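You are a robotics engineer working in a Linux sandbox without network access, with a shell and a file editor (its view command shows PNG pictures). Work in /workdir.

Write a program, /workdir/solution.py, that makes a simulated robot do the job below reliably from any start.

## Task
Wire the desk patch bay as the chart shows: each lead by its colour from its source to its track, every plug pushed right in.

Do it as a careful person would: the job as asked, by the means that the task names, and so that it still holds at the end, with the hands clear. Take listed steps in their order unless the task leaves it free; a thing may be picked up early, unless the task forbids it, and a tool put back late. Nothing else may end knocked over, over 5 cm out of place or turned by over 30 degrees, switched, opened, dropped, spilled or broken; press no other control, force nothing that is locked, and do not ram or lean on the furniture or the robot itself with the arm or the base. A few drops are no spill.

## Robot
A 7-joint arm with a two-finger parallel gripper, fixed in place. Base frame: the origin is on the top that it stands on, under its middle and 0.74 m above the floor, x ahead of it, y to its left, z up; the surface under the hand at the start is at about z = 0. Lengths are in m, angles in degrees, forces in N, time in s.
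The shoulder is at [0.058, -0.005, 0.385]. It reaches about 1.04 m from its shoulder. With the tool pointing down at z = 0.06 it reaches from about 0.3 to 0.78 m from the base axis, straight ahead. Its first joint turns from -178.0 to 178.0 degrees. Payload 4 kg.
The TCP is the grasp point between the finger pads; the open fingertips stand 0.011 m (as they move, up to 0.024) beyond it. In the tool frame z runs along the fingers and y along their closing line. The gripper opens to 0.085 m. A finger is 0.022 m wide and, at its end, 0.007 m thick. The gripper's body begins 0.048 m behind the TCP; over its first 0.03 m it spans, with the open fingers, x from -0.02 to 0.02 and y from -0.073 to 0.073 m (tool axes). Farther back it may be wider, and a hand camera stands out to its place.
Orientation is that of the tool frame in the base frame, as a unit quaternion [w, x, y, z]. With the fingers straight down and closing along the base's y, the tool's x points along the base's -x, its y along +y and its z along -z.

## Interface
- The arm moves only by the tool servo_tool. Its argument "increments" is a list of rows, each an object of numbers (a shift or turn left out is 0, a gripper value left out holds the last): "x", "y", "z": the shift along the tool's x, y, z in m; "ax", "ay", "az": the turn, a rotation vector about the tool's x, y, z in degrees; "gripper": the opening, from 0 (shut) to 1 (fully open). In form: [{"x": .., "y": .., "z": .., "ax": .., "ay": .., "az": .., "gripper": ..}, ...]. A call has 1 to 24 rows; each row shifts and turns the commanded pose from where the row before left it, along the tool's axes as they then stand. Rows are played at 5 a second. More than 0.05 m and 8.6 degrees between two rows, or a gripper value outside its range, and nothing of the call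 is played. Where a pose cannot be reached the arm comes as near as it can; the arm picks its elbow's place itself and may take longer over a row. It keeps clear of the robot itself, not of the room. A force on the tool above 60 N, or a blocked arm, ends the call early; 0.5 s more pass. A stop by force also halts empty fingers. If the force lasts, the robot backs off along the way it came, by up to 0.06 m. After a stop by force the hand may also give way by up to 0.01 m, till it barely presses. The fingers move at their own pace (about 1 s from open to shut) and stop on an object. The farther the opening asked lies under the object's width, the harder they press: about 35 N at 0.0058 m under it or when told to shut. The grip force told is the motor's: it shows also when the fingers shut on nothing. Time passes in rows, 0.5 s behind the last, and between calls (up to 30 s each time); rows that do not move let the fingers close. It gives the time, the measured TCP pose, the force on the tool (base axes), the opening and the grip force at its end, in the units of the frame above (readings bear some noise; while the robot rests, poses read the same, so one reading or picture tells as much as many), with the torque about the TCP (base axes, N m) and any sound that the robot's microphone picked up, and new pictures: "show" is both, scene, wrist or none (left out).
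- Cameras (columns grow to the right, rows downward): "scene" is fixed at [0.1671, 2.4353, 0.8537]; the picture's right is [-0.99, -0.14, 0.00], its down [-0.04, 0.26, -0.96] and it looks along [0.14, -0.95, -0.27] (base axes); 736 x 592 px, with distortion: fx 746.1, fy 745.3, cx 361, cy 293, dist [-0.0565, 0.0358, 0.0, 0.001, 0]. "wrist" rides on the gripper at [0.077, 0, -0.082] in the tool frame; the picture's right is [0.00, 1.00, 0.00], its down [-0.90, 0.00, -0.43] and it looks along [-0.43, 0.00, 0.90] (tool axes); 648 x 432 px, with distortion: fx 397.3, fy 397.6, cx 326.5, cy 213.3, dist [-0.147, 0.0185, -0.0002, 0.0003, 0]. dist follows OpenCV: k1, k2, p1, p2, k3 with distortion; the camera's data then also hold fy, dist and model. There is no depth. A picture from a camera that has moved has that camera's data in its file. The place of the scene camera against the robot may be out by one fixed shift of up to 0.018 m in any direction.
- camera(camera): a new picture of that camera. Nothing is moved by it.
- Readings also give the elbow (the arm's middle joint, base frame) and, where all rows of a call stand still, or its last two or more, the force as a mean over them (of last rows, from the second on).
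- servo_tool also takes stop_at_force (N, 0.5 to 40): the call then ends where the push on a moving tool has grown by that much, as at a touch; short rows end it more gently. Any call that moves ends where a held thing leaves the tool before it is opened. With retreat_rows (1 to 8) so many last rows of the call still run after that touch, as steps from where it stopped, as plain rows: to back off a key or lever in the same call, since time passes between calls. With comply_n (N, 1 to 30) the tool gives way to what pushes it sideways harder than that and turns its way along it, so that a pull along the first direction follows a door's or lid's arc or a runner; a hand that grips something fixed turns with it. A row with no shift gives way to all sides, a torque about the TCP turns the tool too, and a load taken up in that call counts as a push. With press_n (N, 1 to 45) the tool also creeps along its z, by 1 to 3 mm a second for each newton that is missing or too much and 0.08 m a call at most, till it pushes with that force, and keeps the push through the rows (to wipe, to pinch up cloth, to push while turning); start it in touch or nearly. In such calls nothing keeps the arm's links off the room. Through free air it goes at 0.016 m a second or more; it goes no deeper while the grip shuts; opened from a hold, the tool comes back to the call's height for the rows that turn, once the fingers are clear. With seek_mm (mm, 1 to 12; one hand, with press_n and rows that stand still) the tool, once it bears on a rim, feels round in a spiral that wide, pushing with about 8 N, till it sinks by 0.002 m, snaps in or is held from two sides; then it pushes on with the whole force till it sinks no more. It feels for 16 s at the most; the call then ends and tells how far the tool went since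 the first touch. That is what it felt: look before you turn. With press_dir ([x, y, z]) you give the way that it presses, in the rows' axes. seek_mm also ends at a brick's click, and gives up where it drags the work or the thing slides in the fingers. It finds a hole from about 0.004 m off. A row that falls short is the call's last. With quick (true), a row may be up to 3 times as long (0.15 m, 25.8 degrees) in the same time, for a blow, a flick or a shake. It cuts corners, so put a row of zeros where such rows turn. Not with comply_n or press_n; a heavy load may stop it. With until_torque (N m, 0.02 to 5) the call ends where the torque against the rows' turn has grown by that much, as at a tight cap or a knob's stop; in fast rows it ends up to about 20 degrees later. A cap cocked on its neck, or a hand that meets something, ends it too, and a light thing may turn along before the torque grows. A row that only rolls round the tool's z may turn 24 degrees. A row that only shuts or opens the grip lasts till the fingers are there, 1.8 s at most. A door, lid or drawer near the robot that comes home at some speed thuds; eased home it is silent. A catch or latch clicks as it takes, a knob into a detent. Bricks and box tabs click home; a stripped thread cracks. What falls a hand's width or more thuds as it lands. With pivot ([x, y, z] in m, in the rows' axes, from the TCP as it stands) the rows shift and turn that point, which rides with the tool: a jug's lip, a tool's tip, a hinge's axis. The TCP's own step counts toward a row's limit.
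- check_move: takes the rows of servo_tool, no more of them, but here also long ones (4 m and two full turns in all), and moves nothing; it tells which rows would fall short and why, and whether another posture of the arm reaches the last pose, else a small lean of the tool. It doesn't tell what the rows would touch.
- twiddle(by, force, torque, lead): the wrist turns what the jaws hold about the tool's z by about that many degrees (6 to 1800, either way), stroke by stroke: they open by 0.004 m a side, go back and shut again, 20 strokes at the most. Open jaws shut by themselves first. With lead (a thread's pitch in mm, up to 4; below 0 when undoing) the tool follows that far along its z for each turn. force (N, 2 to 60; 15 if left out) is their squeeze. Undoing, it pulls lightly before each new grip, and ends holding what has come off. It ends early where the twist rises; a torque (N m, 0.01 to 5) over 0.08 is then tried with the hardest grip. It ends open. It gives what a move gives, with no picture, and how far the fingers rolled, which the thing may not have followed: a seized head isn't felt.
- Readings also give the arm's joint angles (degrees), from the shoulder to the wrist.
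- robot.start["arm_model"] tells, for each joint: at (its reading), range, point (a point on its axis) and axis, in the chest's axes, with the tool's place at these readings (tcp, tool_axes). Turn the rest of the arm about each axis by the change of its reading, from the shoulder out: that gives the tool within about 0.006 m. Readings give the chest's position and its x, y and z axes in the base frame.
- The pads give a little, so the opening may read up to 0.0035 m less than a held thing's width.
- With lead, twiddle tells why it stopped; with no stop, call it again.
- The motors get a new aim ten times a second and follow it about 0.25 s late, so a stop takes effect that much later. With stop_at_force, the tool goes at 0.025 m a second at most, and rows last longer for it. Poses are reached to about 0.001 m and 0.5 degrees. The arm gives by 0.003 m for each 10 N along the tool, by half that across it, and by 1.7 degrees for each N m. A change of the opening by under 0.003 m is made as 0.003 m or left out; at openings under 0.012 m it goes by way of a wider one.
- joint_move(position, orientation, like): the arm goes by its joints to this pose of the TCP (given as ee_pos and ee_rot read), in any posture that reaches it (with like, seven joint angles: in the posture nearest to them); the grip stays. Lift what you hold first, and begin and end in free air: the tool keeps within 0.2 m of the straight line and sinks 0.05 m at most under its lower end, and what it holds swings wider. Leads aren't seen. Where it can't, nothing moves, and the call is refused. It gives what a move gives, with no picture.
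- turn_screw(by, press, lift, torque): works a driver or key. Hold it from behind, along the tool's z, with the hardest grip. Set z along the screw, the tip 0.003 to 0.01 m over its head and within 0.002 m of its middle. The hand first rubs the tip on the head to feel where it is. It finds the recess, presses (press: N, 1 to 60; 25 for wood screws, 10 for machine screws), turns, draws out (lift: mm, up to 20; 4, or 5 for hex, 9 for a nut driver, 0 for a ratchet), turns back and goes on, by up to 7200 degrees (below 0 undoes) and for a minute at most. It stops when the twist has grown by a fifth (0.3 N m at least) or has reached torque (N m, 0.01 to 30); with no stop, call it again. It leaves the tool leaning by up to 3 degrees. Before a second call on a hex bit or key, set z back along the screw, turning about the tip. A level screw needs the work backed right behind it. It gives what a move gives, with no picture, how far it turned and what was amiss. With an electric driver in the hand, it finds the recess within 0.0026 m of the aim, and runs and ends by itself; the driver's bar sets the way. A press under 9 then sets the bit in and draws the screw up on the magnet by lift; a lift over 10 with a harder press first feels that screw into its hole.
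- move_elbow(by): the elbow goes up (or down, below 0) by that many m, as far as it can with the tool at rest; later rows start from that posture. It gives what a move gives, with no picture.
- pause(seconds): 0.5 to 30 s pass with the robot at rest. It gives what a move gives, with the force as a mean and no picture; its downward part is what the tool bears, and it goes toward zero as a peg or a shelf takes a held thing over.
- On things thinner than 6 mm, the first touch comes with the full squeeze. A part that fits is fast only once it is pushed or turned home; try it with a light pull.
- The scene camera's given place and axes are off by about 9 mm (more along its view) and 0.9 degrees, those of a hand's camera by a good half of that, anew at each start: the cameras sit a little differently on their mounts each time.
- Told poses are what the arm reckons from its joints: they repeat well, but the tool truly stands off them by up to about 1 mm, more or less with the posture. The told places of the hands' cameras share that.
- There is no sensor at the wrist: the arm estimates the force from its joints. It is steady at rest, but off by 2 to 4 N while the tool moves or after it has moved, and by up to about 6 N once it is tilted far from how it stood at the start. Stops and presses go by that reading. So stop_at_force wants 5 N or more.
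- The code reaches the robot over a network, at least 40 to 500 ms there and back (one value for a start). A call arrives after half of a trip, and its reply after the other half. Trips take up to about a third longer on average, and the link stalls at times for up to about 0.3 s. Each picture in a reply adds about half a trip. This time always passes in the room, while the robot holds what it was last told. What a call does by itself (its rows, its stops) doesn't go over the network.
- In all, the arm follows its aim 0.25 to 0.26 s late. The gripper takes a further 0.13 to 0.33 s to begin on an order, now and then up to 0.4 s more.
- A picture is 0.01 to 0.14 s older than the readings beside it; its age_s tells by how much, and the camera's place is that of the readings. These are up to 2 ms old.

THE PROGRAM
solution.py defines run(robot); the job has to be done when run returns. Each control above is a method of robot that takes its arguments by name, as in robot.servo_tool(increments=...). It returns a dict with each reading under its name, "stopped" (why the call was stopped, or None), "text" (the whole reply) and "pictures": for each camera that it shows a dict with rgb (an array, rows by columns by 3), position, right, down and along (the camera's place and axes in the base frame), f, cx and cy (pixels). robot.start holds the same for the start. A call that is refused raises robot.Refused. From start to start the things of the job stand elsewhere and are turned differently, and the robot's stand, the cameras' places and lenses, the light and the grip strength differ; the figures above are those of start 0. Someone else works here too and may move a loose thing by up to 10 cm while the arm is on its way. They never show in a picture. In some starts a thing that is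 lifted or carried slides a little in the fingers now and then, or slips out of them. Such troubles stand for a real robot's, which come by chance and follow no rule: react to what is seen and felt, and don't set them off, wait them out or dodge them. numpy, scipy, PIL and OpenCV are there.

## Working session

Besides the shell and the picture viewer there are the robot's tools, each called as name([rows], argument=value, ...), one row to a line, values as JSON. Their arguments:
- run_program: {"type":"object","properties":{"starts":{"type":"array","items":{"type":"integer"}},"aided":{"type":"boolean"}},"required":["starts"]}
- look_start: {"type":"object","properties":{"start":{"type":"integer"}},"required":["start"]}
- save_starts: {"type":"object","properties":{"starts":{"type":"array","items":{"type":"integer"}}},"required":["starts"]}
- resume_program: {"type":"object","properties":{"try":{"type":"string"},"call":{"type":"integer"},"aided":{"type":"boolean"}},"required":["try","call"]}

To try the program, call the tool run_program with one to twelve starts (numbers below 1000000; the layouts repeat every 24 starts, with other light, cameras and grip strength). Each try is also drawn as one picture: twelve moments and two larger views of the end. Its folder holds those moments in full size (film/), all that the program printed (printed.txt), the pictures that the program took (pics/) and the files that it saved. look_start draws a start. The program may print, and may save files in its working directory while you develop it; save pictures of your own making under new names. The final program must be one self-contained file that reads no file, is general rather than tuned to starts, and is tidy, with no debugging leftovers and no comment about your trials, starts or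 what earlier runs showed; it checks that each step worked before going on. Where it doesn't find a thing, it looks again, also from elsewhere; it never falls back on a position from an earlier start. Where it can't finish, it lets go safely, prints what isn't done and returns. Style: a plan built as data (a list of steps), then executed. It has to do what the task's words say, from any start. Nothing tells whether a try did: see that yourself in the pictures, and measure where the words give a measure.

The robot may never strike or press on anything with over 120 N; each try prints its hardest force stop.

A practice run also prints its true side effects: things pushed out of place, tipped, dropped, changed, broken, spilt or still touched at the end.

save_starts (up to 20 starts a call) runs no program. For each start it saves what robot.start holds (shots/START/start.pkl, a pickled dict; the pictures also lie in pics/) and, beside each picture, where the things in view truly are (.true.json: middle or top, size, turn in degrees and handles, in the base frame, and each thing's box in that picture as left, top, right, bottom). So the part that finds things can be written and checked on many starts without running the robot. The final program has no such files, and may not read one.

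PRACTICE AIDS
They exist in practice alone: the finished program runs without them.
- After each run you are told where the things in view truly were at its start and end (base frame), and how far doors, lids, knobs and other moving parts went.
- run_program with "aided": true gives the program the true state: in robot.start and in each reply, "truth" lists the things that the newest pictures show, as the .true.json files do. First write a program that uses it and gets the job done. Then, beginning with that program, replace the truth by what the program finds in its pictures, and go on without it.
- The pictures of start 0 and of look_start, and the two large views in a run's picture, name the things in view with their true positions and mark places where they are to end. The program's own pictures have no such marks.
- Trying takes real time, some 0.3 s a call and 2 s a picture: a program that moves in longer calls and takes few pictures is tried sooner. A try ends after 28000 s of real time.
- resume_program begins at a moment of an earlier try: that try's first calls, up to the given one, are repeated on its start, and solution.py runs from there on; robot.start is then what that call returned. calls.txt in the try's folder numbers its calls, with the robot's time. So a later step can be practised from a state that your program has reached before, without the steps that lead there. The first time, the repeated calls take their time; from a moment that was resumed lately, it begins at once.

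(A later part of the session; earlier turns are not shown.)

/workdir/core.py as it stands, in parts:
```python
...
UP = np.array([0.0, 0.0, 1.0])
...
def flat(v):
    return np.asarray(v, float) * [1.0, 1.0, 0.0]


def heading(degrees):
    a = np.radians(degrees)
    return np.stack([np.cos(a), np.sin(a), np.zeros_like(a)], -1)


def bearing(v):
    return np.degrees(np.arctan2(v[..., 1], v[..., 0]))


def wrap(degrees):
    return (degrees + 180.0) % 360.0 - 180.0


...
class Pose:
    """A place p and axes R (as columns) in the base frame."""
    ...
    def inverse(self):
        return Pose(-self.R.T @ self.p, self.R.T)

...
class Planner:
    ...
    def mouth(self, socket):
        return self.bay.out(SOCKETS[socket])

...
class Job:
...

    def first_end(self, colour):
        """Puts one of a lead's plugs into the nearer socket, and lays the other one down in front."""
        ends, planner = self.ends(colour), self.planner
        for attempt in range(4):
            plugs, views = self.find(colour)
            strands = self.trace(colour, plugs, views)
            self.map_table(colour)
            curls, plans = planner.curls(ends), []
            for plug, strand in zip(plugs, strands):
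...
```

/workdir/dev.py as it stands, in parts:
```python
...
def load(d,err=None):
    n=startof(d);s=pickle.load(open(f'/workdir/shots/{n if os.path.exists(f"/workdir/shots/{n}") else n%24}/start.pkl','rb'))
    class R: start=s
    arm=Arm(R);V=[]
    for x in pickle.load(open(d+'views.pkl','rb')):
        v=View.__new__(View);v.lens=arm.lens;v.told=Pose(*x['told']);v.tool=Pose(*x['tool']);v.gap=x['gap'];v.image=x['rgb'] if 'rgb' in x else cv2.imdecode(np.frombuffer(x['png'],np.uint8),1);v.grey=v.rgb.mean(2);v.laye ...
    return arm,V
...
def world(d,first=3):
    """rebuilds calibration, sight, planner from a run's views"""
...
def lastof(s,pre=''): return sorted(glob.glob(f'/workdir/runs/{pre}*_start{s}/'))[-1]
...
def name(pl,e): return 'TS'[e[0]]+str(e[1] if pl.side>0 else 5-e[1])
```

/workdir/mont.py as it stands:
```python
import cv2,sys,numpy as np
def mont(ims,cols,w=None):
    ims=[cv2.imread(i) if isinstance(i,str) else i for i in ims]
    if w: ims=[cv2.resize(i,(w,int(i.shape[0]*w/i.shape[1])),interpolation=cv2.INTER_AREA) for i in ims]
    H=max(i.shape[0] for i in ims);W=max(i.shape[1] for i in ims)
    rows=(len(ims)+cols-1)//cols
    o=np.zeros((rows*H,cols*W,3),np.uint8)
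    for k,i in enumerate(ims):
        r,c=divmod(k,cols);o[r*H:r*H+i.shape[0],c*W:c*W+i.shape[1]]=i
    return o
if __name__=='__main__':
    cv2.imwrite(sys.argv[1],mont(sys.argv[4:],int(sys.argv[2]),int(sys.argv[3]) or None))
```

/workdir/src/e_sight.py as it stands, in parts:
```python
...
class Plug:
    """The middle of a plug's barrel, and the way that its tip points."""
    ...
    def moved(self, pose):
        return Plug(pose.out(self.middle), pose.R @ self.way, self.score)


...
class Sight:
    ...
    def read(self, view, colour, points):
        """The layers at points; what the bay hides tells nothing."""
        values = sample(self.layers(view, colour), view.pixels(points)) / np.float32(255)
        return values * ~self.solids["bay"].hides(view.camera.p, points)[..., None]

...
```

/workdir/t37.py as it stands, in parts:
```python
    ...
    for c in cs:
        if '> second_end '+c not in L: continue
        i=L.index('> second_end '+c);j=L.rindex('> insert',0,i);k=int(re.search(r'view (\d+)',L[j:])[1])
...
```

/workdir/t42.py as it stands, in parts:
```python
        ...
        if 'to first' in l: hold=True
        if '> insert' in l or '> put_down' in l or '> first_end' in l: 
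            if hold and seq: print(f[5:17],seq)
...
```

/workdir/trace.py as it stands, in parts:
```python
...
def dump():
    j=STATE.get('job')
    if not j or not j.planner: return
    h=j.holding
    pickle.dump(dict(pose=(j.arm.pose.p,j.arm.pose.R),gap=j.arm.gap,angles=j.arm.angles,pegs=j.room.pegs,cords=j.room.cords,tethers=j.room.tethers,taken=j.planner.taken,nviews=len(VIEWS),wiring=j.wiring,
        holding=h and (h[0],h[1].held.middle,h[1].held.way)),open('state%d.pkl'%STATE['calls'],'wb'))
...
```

View /workdir/v/a.png

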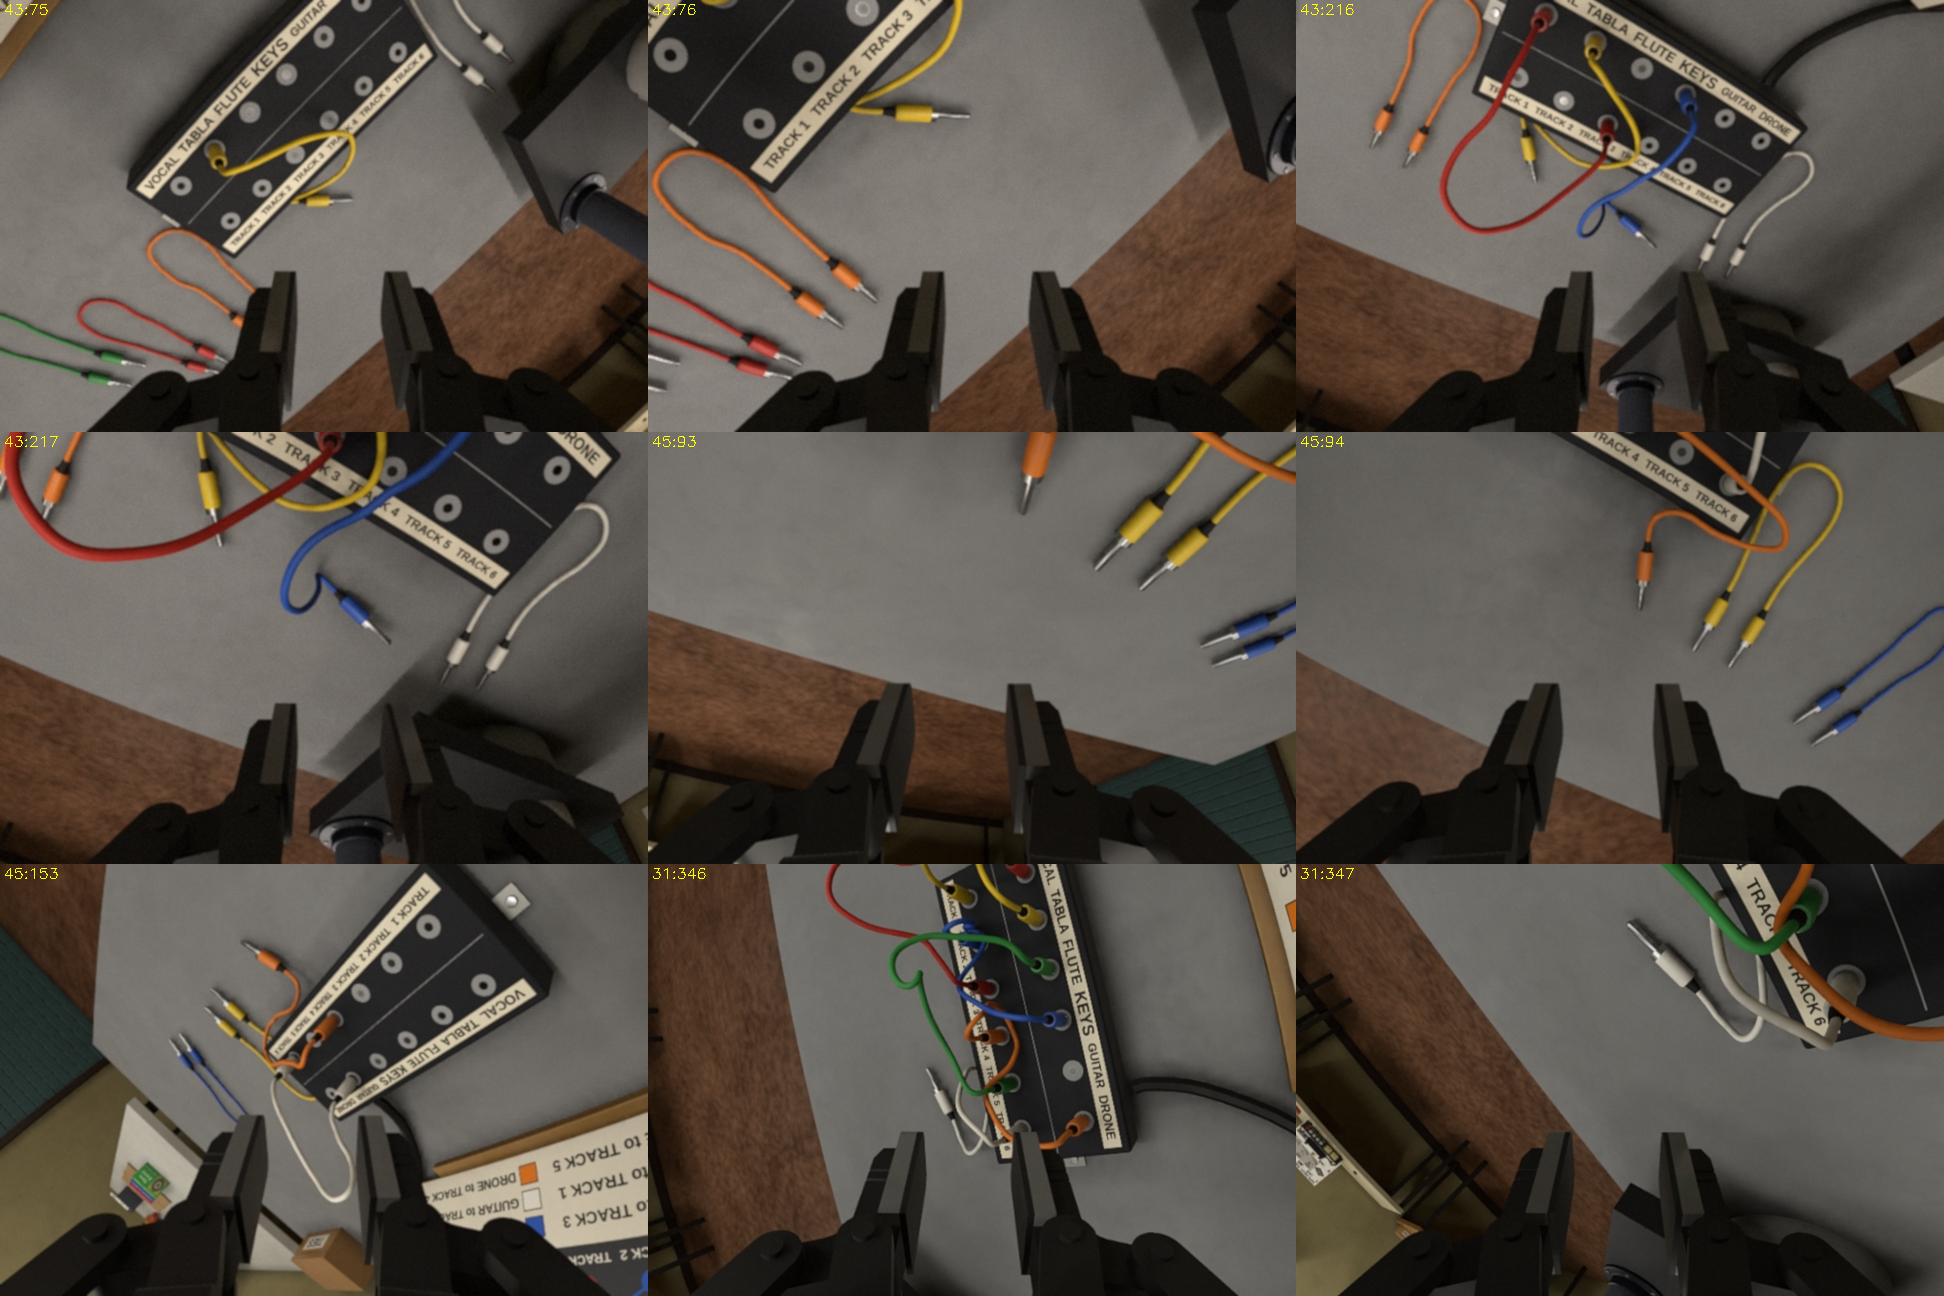

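```bash
cd /workdir && cat > t71.py <<'P'
from dev import *
import re
out=[]
for d in sorted(glob.glob('/workdir/runs/04[0-5]*_start*/')):
    if not os.path.exists(d+'tracks.pkl'): continue
    L=open(d+'log.txt').read().split('\n')
    if not any('> straighten' in l for l in L): continue
    try: arm,V,room,sight,pl=world(d)
    except Exception as e: print(d,e);continue
    del V
    T=pickle.load(open(d+'tracks.pkl','rb'))
    W=eval(re.search(r'(\{.*\})',[l for l in L if ' bay [' in l][0])[1])
    lays=[(Pose(*t[1][0]),Pose(*t[1][-1])) for t in T if len(t[1])>6 and t[1][-1][0][2]<.075 and t[1][0][0][2]<.12 and np.linalg.norm(t[1][-1][0]-t[1][-2][0])>.045 and np.linalg.norm(t[1][-1][0]-t[1][-2][0])<.06]
    mir=lambda v:v@pl.bay.R*[pl.side,1,1]
    cur=None;last=None
    for l in L:
        m=re.search(r'#(\d+) > straighten (\w+)',l)
        if m: cur=dict(n=m[1],c=m[2],before=last)
        m=re.search(r'> take (\w+) Grip\((cable\d+)? ?a(\d+)(f?) c\S+ Plug\(\[(.*?)\] \[(.*?)\]',l)
        if m and cur: cur['g']=(m[2],int(m[3]),m[4],np.array(m[5].split(),float),np.array(m[6].split(),float))
        if re.search(r'#\d+ ! ',l): cur=None
        m=re.search(r'found (\w+) .*? h(\d+)\) r(\d+) D(\d+)',l)
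        if m:
            last=(int(m[3]),int(m[4]),int(m[2]))
            if cur and 'g' in cur and cur['c']==m[1]:
                g=cur['g'];E=sorted(zip((0,1),W[m[1]]),key=pl.nearness,reverse=True)
                k=[i for i,(a,b) in enumerate(lays) if np.linalg.norm(a.p-g[3])<.035]
                if k:
                    a,b=lays.pop(k[0]);P=Plug(g[3],g[4]).moved(b@a.inverse());c=mir(P.middle-flat(pl.mouth(E[0])))
                    out.append((d[14:-1],cur['n'],name(pl,E[0]),name(pl,E[1]),cur['before'],g[0],g[1],g[2],(int(np.linalg.norm(c[:2])*1000),int(bearing(c)%360),int(bearing(mir(P.way))%360)),last))
            cur=None
pickle.dump(out,open('lays.pkl','wb'))
for o in out: print(o[0][1:],o[1],o[2],o[3],o[4],(o[5] or '')[5:],str(o[6])+o[7],'laid',o[8],'->',o[9])
P
timeout 570 python3 t71.py | tr -d ',' | sed 's/_start/:/'
```

```text
43:0 1191 S5 T3 (150 290 269)  120 laid (221 268 298) -> (181 271 256)
43:13 204 S1 T0 (196 244 297)  135 laid (215 278 301) -> (150 271 340)
43:13 340 S1 T0 (164 277 335) 7 90 laid (168 278 295) -> (164 281 341)
43:13 375 S1 T0 (164 281 341)  90f laid (213 267 293) -> (211 266 309)
43:18 839 T4 S2 (219 254 204)  135 laid (241 234 218) -> (231 234 190)
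43:18 867 T4 S2 (231 234 190)  105 laid (237 234 217) -> (230 235 192)
43:18 928 T4 S2 (233 244 199)  90 laid (238 254 237) -> (236 254 213)
43:18 952 T4 S2 (236 254 213)  120 laid (239 274 259) -> (237 273 230)
43:18 1308 T5 S4 (222 261 217) 11 75f laid (164 264 255) -> (229 249 211)
43:18 1388 T5 S4 (239 235 204)  120 laid (240 264 250) -> (250 264 238)
43:2 193 S1 T0 (175 284 323)  75f laid (210 277 304) -> (210 277 311)
43:2 404 T2 S0 (214 243 200) 5 90 laid (200 265 250) -> (245 259 234)
43:2 851 T4 S2 (196 198 168) 9 90 laid (177 234 223) -> (242 225 213)
43:2 1819 T5 S4 (65 322 10) 15 75f laid (236 246 85) -> (51 295 8)
43:2 1929 T5 S4 (168 243 180)  120 laid (235 234 216) -> (221 236 205)
43:6 178 S1 T0 (200 247 299)  90f laid (212 277 302) -> (196 275 329)
43:6 905 T4 S2 (215 272 214)  135 laid (237 255 234) -> (228 255 203)
43:9 382 T2 S0 (121 234 273)  105 laid (237 244 228) -> (133 236 271)
43:9 411 T2 S0 (133 236 271) 5 90 laid (201 235 220) -> (136 231 265)
43:9 473 T2 S0 (112 245 284)  75 laid (240 264 246) -> (92 257 301)
43:9 530 T2 S0 (91 260 301)  120 laid (242 234 219) -> (137 232 269)
43:9 743 S3 T1 (207 260 269)  120 laid (215 266 270) -> (214 267 296)
43:9 1288 T5 S4 (230 251 210)  120 laid (240 234 218) -> (234 233 190)
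43:9 1309 T5 S4 (234 233 190)  120 laid (238 234 212) -> (236 234 191)
43:9 1376 T5 S4 (239 243 202) 5 75 laid (200 255 240) -> (228 239 197)
43:9 1401 T5 S4 (228 239 197)  90 laid (220 249 234) -> (238 254 217)
45:31 338 T2 S0 (238 256 235) 11 90 laid (163 234 225) -> (228 222 200)
45:31 540 S3 T1 (191 297 331)  75f laid (213 287 310) -> (215 288 315)
45:31 837 T4 S2 (51 296 209)  135 laid (234 274 258) -> (229 275 355)
45:31 872 T4 S2 (229 275 355)  75f laid (232 234 218) -> (217 241 286)
45:31 1767 T5 S4 (89 227 150) 9 105 laid (176 274 263) -> (107 250 193)
45:31 1796 T5 S4 (107 250 193)  135 laid (235 264 249) -> (116 247 190)
45:31 1885 T5 S4 (122 251 201)  120 laid (217 258 292) -> (131 259 217)
45:31 1916 T5 S4 (131 259 217)  120 laid (215 267 296) -> (128 268 231)
45:41 564 S3 T1 (185 298 334)  75f laid (208 286 313) -> (211 288 315)
45:41 684 S3 T1 (148 274 224)  135f laid (215 268 294) -> (150 271 226)
45:41 715 S3 T1 (150 271 226)  120 laid (221 258 283) -> (140 266 216)
45:41 804 S3 T1 (128 265 165) 5 120f laid (179 267 287) -> (151 288 35)
45:41 1546 T5 S4 (166 258 289)  60 laid (236 224 210) -> (154 232 195)
45:41 1576 T5 S4 (154 232 195)  105 laid (235 265 247) -> (222 264 243)
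45:43 346 S1 T0 (154 259 299)  120 laid (221 268 296) -> (149 273 304)
45:43 367 S1 T0 (149 273 304)  120 laid (219 258 287) -> (151 264 296)
45:43 502 S1 T0 (150 272 301)  90f laid (219 283 308) -> (157 284 317)
45:43 523 S1 T0 (157 284 317)  120 laid (227 272 312) -> (148 273 304)
45:43 612 S1 T0 (152 268 301)  120 laid (212 285 309) -> (149 279 311)
45:43 707 S1 T0 (150 273 302)  90 laid (221 258 283) -> (177 287 326)
45:43 730 S1 T0 (177 287 326)  105 laid (241 270 305) -> (149 272 306)
45:43 1124 S3 T1 (198 274 233)  135 laid (215 258 280) -> (190 270 331)
45:43 1154 S3 T1 (190 270 331)  105 laid (215 278 300) -> (194 284 348)
45:43 1230 S3 T1 (193 285 346)  90 laid (216 268 291) -> (199 273 337)
45:43 1301 S3 T1 (184 276 331)  90 laid (215 277 296) -> (191 285 350)
45:43 1332 S3 T1 (191 285 350)  90 laid (217 258 280) -> (208 262 318)
45:43 2418 S1 T0 (151 268 301)  120 laid (222 279 301) -> (154 259 298)
45:43 2439 S1 T0 (154 259 298)  120 laid (220 262 294) -> (150 262 305)
45:43 2500 S1 T0 (150 272 306)  135 laid (218 287 316) -> (145 271 310)
45:43 2522 S1 T0 (145 271 310)  120 laid (215 258 291) -> (160 278 313)
45:43 2607 S1 T0 (162 279 314)  120 laid (229 267 292) -> (149 264 305)
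45:43 2638 S1 T0 (149 264 305)  120 laid (219 262 293) -> (145 278 319)
45:43 3047 S3 T1 (158 300 223)  135 laid (216 267 292) -> (199 267 233)
45:43 3077 S3 T1 (199 267 233)  135 laid (216 267 290) -> (201 264 242)
45:43 3153 S3 T1 (198 268 252)  120 laid (206 269 300) -> (211 258 263)
45:43 3331 S5 T3 (213 270 246) 9 60f laid (156 268 283) -> (224 261 244)
45:43 3485 S1 T0 (172 265 260)  120 laid (241 279 263) -> (185 257 257)
45:43 3508 S1 T0 (185 257 257)  90 laid (246 248 230) -> (170 232 213)
45:45 236 S1 T0 (217 304 323)  75f laid (216 287 312) -> (215 288 309)
45:45 431 T2 S0 (127 233 245)  105 laid (238 244 225) -> (133 230 245)
45:45 459 T2 S0 (133 230 245)  105 laid (236 234 217) -> (139 226 242)
45:45 532 T2 S0 (116 239 264)  105 laid (235 264 252) -> (84 210 351)
45:45 629 T2 S0 (110 247 264)  105 laid (237 254 236) -> (100 259 281)
45:45 649 T2 S0 (100 259 281) 9 60f laid (174 254 243) -> (87 286 289)
45:45 754 T2 S0 (108 249 246)  105 laid (237 275 253) -> (97 258 264)
45:45 781 T2 S0 (97 258 264)  75 laid (238 225 208) -> (122 239 237)
45:45 845 T2 S0 (128 239 235)  105 laid (242 224 206) -> (129 238 229)
45:45 871 T2 S0 (129 238 229)  120 laid (240 261 224) -> (105 249 255)
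45:45 1298 T4 S2 (212 209 180)  90 laid (314 215 163) -> (237 234 213)
45:45 1935 T2 S0 (95 259 257)  105 laid (234 279 261) -> (146 241 230)
45:45 1956 T2 S0 (146 241 230)  75 laid (256 265 244) -> (151 240 226)
45:45 2024 T2 S0 (92 273 293)  120 laid (234 239 229) -> (163 245 245)
45:45 2048 T2 S0 (163 245 245)  75 laid (255 227 224) -> (128 258 273)
45:45 2139 T2 S0 (180 241 233)  75 laid (250 250 225) -> (221 225 205)
45:46 1596 T5 S4 (248 204 196)  75 laid (215 287 310) -> (219 263 267)
45:47 192 S1 T0 (200 255 303)  75f laid (207 276 299) -> (201 274 325)
45:47 1068 S5 T3 (122 336 62)  75 laid (217 288 313) -> (225 289 348)
45:47 1267 T5 S4 (218 195 171) 9 90 laid (176 274 263) -> (262 257 258)
```

```bash
cd /workdir && ls rod && cat > t72.py <<'P'
from dev import *
import re
for s,pre in ((43,'045'),(41,'045'),(31,'045'),(13,'043')):
    d=lastof(s,pre);raw=pickle.load(open(d+'views.pkl','rb'));H={}
    for i,v in enumerate(raw):
        for t in v['truth']:
            if t['name'].endswith('plug') and t['tilt']<8 and abs(t['centre'][2]-.052)<.0011:
                k=(t['name'],round(t['centre'][0]/.02),round(t['centre'][1]/.02));h=H.setdefault(k,[])
                if not h or abs(wrap(h[-1][1]-t['yaw']))>4: h.append((i,t['yaw']))
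    print(s)
    for k,h in H.items(): print('  ',k[0],h[:25])
print(t)
P
timeout 500 python3 t72.py
```

```text
fit1.py
proc.py
rod.py
scan.py
scan2.py
43
   yellow plug [(55, 55.0)]
   red plug [(152, 64.0), (551, 59.0)]
   red plug [(166, 120.0)]
   blue plug [(192, -62.0)]
   green plug [(290, 55.0)]
   green plug [(303, 135.0)]
   white plug [(387, 55.0)]
   white plug [(405, -77.0)]
   blue plug [(553, -97.0)]
   yellow plug [(633, 44.0)]
41
   yellow plug [(21, 10.0)]
   yellow plug [(35, -179.0)]
   red plug [(59, 1.0)]
   red plug [(71, 85.0)]
   blue plug [(95, 39.0)]
   blue plug [(159, 0.0)]
   green plug [(182, 10.0)]
   green plug [(194, 90.0)]
   white plug [(307, 119.0)]
   white plug [(334, 87.0)]
31
   yellow plug [(21, 30.0)]
   yellow plug [(41, -176.0)]
   red plug [(65, 10.0)]
   red plug [(86, 87.0)]
   blue plug [(103, 41.0)]
   blue plug [(124, -171.0)]
   green plug [(162, 0.0)]
   green plug [(205, 95.0)]
   orange plug [(237, 74.0)]
   orange plug [(250, -135.0)]
   white plug [(310, -102.0)]
   white plug [(367, -42.0)]
13
   yellow plug [(32, 63.0)]
   yellow plug [(78, -137.0)]
   red plug [(103, 55.0)]
   red plug [(116, 132.0)]
   blue plug [(141, 105.0)]
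   blue plug [(154, -130.0)]
   green plug [(171, -156.0)]
   green plug [(184, -53.0)]
   white plug [(241, 19.0)]
   white plug [(253, 132.0)]
{'name': 'orange patch lead', 'centre': [0.307, 0.335, 0.15], 'corners': [[0.302, 0.365, 0.21], [0.271, 0.368, 0.169], [0.342, 0.26, 0.086], [0.342, 0.26, 0.086]], 'top_z': 0.211}
```

```bash
cd /workdir && cat > t73.py <<'P'
from dev import *
import re
rows=[]
for d in sorted(glob.glob('/workdir/runs/0[34][0-9]_start*/')):
    if int(d[14:17])<37 or not os.path.exists(d+'views.pkl'): continue
    L=open(d+'log.txt').read().split('\n')
    if not any('> second_end' in l for l in L): continue
    raw=pickle.load(open(d+'views.pkl','rb'))
    if not any(v['truth'] for v in raw): continue
    try: arm,V,room,sight,pl=world(d)
    except Exception as e: print(d,e);continue
    del V
    W=eval(re.search(r'(\{.*\})',[l for l in L if ' bay [' in l][0])[1])
    mir=lambda v:v@pl.bay.R*[pl.side,1,1]
    for c in W:
        E=sorted(zip((0,1),W[c]),key=pl.nearness,reverse=True)
        Y=[t['yaw'] for v in raw for t in v['truth'] if t['name']==c+' plug' and t['tilt']<8 and np.linalg.norm(t['centre']-pl.mouth(E[0])-UP*.007)<.004]
        F=[(int(m[2]),int(m[3]),int(m[1])) for m in (re.search(r'found %s .*? h(\d+)\) r(\d+) D(\d+)'%c,l) for l in L) if m]
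        ns=sum('> straighten '+c in l for l in L)
        tf=None;ins=None;cur=None;tr=None;trs=None
        for l in L:
            if '> first_end' in l or '> second_end' in l: cur=l.split()[3:5]
            if cur==['first_end',c]:
                if 'traced' in l: tr=re.findall(r"', (-?\d+)\)",l)
                m=re.search(r'to first (-?1) \[\((.*?)\)',l)
                if m: tf=(m[1],m[2]);trs=tr
                m=re.search(r'> insert .*\] \[(.*?)\]',l)
                if m: ins=int(bearing(mir(np.array(m[1].split(),float)))%360)
        if F and Y:
            y=int(bearing(mir(heading(float(Y[0]))))%360)
            rows.append((name(pl,E[0]),d[15:-1].replace('_start',':'),'side %d'%pl.side,'yaw',y,'facing',ins,'rel',(y-(ins or 0))%360,tf and tf[0],trs,F[0],'n',ns))
for r in sorted(rows): print(*r)
P
timeout 570 python3 t73.py | tr -d "'"
```

```text
S1 37:12 side 1 yaw 174 facing 264 rel 270 None None (206, 282, 307) n 0
S1 37:13 side 1 yaw 155 facing 244 rel 271 None None (196, 244, 301) n 1
S1 37:15 side 1 yaw 145 facing 234 rel 271 None None (206, 241, 285) n 0
S1 37:18 side -1 yaw 347 facing 259 rel 88 None None (184, 307, 343) n 1
S1 37:6 side 1 yaw 165 facing 254 rel 271 None None (199, 249, 299) n 1
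S1 37:9 side -1 yaw 334 facing 245 rel 89 None None (194, 269, 306) n 0
S1 43:0 side 1 yaw 149 facing 239 rel 270 -1 [195, -158] (179, 244, 292) n 1
S1 43:13 side 1 yaw 153 facing 244 rel 269 -1 [-167, 191] (196, 244, 297) n 5
S1 43:18 side -1 yaw 334 facing 245 rel 89 -1 [171, -182] (195, 273, 308) n 0
S1 43:2 side -1 yaw 334 facing 244 rel 90 -1 [207, -194] (175, 284, 323) n 1
S1 43:6 side 1 yaw 165 facing 254 rel 271 -1 [175, -163] (200, 247, 299) n 1
S1 43:9 side -1 yaw 333 facing 245 rel 88 -1 [-177, 172] (186, 275, 313) n 0
S1 45:31 side 1 yaw 165 facing 255 rel 270 -1 [-174, 184] (195, 255, 295) n 0
S1 45:41 side 1 yaw 145 facing 235 rel 270 -1 [183, -177] (191, 242, 280) n 0
S1 45:43 side 1 yaw 145 facing 235 rel 270 -1 [119, -155] (154, 259, 299) n 27
S1 45:45 side -1 yaw 330 facing 239 rel 91 -1 [-165, 179] (189, 307, 331) n 2
S1 45:46 side 1 yaw 158 facing 244 rel 274 -1 [-177, 188] (245, 238, 264) n 0
S1 45:47 side 1 yaw 159 facing 249 rel 270 -1 [181, -173] (200, 255, 303) n 1
S3 37:12 side 1 yaw 63 facing 245 rel 178 None None (169, 258, 286) n 0
S3 37:13 side 1 yaw 74 facing 255 rel 179 None None (132, 279, 305) n 0
S3 37:15 side 1 yaw 175 facing 265 rel 270 None None (221, 290, 314) n 0
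S3 37:18 side -1 yaw 344 facing 254 rel 90 None None (212, 270, 297) n 0
S3 37:6 side 1 yaw 174 facing 265 rel 269 None None (235, 276, 302) n 0
S3 37:9 side -1 yaw 344 facing 254 rel 90 None None (182, 295, 333) n 1
S3 43:0 side 1 yaw 302 facing 245 rel 57 -1 [-176, 173] (135, 305, 357) n 1
S3 43:13 side 1 yaw 195 facing 255 rel 300 -1 [-155, 172] (226, 283, 304) n 0
S3 43:18 side -1 yaw 344 facing 255 rel 89 -1 [175, -176] (233, 275, 295) n 0
S3 43:2 side -1 yaw 342 facing 255 rel 87 -1 [179, -174] (168, 228, 202) n 0
S3 43:6 side 1 yaw 167 facing 254 rel 273 -1 [191, -167] (218, 281, 310) n 0
S3 43:9 side -1 yaw 334 facing 245 rel 89 -1 [-170, 176] (207, 260, 269) n 1
S3 45:31 side 1 yaw 176 facing 264 rel 272 -1 [179, -47] (191, 297, 331) n 1
S3 45:41 side 1 yaw 174 facing 265 rel 269 -1 [161, -154] (185, 298, 334) n 6
S3 45:43 side 1 yaw 28 facing 255 rel 133 -1 [154, -144] (198, 274, 233) n 13
S3 45:45 side -1 yaw 329 facing 239 rel 90 -1 [-162, 176] (195, 272, 326) n 0
S3 45:46 side 1 yaw 174 facing 264 rel 270 -1 [153, -190] (143, 310, 359) n 8
S3 45:47 side 1 yaw 149 facing 239 rel 270 -1 [163, -155] (216, 284, 330) n 0
S5 37:18 side -1 yaw 354 facing 265 rel 89 None None (250, 273, 295) n 0
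S5 37:9 side -1 yaw 354 facing 265 rel 89 None None (224, 281, 306) n 0
S5 43:18 side -1 yaw 354 facing 264 rel 90 -1 [-178, 150] (239, 278, 319) n 0
S5 43:2 side -1 yaw 84 facing 264 rel 180 -1 [-174, 169] (244, 229, 199) n 0
S5 43:9 side -1 yaw 353 facing 265 rel 88 -1 [162, -181] (229, 279, 325) n 0
S5 45:31 side 1 yaw 209 facing 255 rel 314 -1 [-172, 158] (193, 289, 302) n 0
S5 45:45 side -1 yaw 354 facing 264 rel 90 -1 [-151, 148] (185, 314, 16) n 0
S5 45:46 side 1 yaw 195 facing 254 rel 301 -1 [190, 21] (175, 306, 300) n 0
T2 37:12 side 1 yaw 139 facing 230 rel 269 None None (231, 241, 217) n 0
T2 37:13 side 1 yaw 139 facing 225 rel 274 None None (231, 233, 213) n 0
T2 37:15 side 1 yaw 139 facing 230 rel 269 None None (239, 245, 208) n 0
T2 37:6 side 1 yaw 145 facing 234 rel 271 None None (202, 227, 193) n 0
T2 43:0 side 1 yaw 146 facing 234 rel 272 1 [-167, 172] (217, 222, 194) n 0
T2 43:13 side 1 yaw 145 facing 235 rel 270 1 [176, -172] (211, 228, 189) n 0
T2 43:6 side 1 yaw 315 facing 225 rel 90 1 [-235, 226] (169, 250, 279) n 0
T2 45:31 side 1 yaw 145 facing 234 rel 271 1 [173, -167] (238, 256, 235) n 1
T2 45:41 side 1 yaw 136 facing 224 rel 272 1 [-178, 177] (206, 212, 179) n 0
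T2 45:43 side 1 yaw 154 facing 244 rel 270 1 [-187, 171] (232, 263, 244) n 0
T2 45:46 side 1 yaw 140 facing 229 rel 271 1 [185, -176] (77, 253, 306) n 0
T2 45:47 side 1 yaw 146 facing 234 rel 272 1 [-162, 171] (234, 255, 227) n 0
T4 37:12 side 1 yaw 164 facing 255 rel 269 None None (209, 243, 211) n 0
T4 37:13 side 1 yaw 325 facing 235 rel 90 None None (75, 295, 358) n 0
T4 37:15 side 1 yaw 321 facing 239 rel 82 None None (122, 283, 322) n 0
T4 37:18 side -1 yaw 324 facing 234 rel 90 None None (225, 273, 229) n 1
T4 37:6 side 1 yaw 149 facing 240 rel 269 None None (229, 295, 242) n 1
T4 37:9 side -1 yaw 324 facing 234 rel 90 None None (245, 275, 262) n 0
T4 43:0 side 1 yaw 114 facing 205 rel 269 1 [-212, 210] (109, 249, 282) n 0
T4 43:13 side 1 yaw 294 facing 204 rel 90 1 [-201, 196] (68, 269, 306) n 0
T4 43:18 side -1 yaw 314 facing 224 rel 90 1 [-162, 186] (219, 254, 204) n 5
T4 43:2 side -1 yaw 315 facing 225 rel 90 1 [147, -149] (196, 198, 168) n 1
T4 43:6 side 1 yaw 144 facing 235 rel 269 1 [-200, 170] (215, 272, 214) n 1
T4 43:9 side -1 yaw 304 facing 214 rel 90 1 [193, -162] (227, 237, 210) n 0
T4 45:31 side 1 yaw 135 facing 224 rel 271 1 [-205, 197] (51, 296, 209) n 2
T4 45:41 side 1 yaw 145 facing 235 rel 270 1 [182, -175] (234, 252, 230) n 0
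T4 45:43 side 1 yaw 145 facing 235 rel 270 1 [-185, 184] (230, 253, 232) n 0
T4 45:45 side -1 yaw 319 facing 230 rel 89 1 [176, -173] (212, 209, 180) n 1
T4 45:46 side 1 yaw 125 facing 214 rel 271 1 [188, -166] (221, 218, 198) n 0
T4 45:47 side 1 yaw 136 facing 224 rel 272 1 [-178, 187] (234, 244, 223) n 0
T5 37:12 side 1 yaw 165 facing 255 rel 270 None None (178, 216, 176) n 4
T5 37:13 side 1 yaw 110 facing 200 rel 270 None None (251, 238, 229) n 19
T5 37:15 side 1 yaw 181 facing 270 rel 271 None None (216, 242, 214) n 1
T5 37:18 side -1 yaw 294 facing 204 rel 90 None None (245, 258, 238) n 3
T5 37:6 side 1 yaw 179 facing 269 rel 270 None None (232, 269, 250) n 0
T5 37:9 side -1 yaw 289 facing 200 rel 89 None None (240, 265, 229) n 0
T5 43:0 side 1 yaw 165 facing 255 rel 270 1 [-152, 150] (221, 247, 224) n 0
T5 43:13 side 1 yaw 109 facing 200 rel 269 1 [-175, 178] (236, 221, 204) n 0
T5 43:18 side -1 yaw 334 facing 245 rel 89 1 [-149, 167] (222, 261, 217) n 4
T5 43:2 side -1 yaw 341 facing 250 rel 91 1 [116, -159] (224, 256, 233) n 10
T5 43:6 side 1 yaw 116 facing 205 rel 271 1 [-157, 180] (231, 209, 187) n 0
T5 43:9 side -1 yaw 290 facing 200 rel 90 1 [193, -162] (230, 251, 210) n 6
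T5 45:31 side 1 yaw 33 facing 215 rel 178 -1 [130, -84] (84, 229, 149) n 5
T5 45:41 side 1 yaw 254 facing 255 rel 359 1 [-167, 169] (166, 258, 289) n 2
T5 45:43 side 1 yaw 145 facing 235 rel 270 1 [166, -166] (209, 211, 219) n 0
T5 45:45 side -1 yaw 279 facing 190 rel 89 1 [171, -186] (248, 251, 251) n 0
T5 45:46 side 1 yaw 77 facing 194 rel 243 1 [-158, 165] (248, 204, 196) n 1
T5 45:47 side 1 yaw 111 facing 199 rel 272 1 [177, -167] (218, 195, 171) n 1
```

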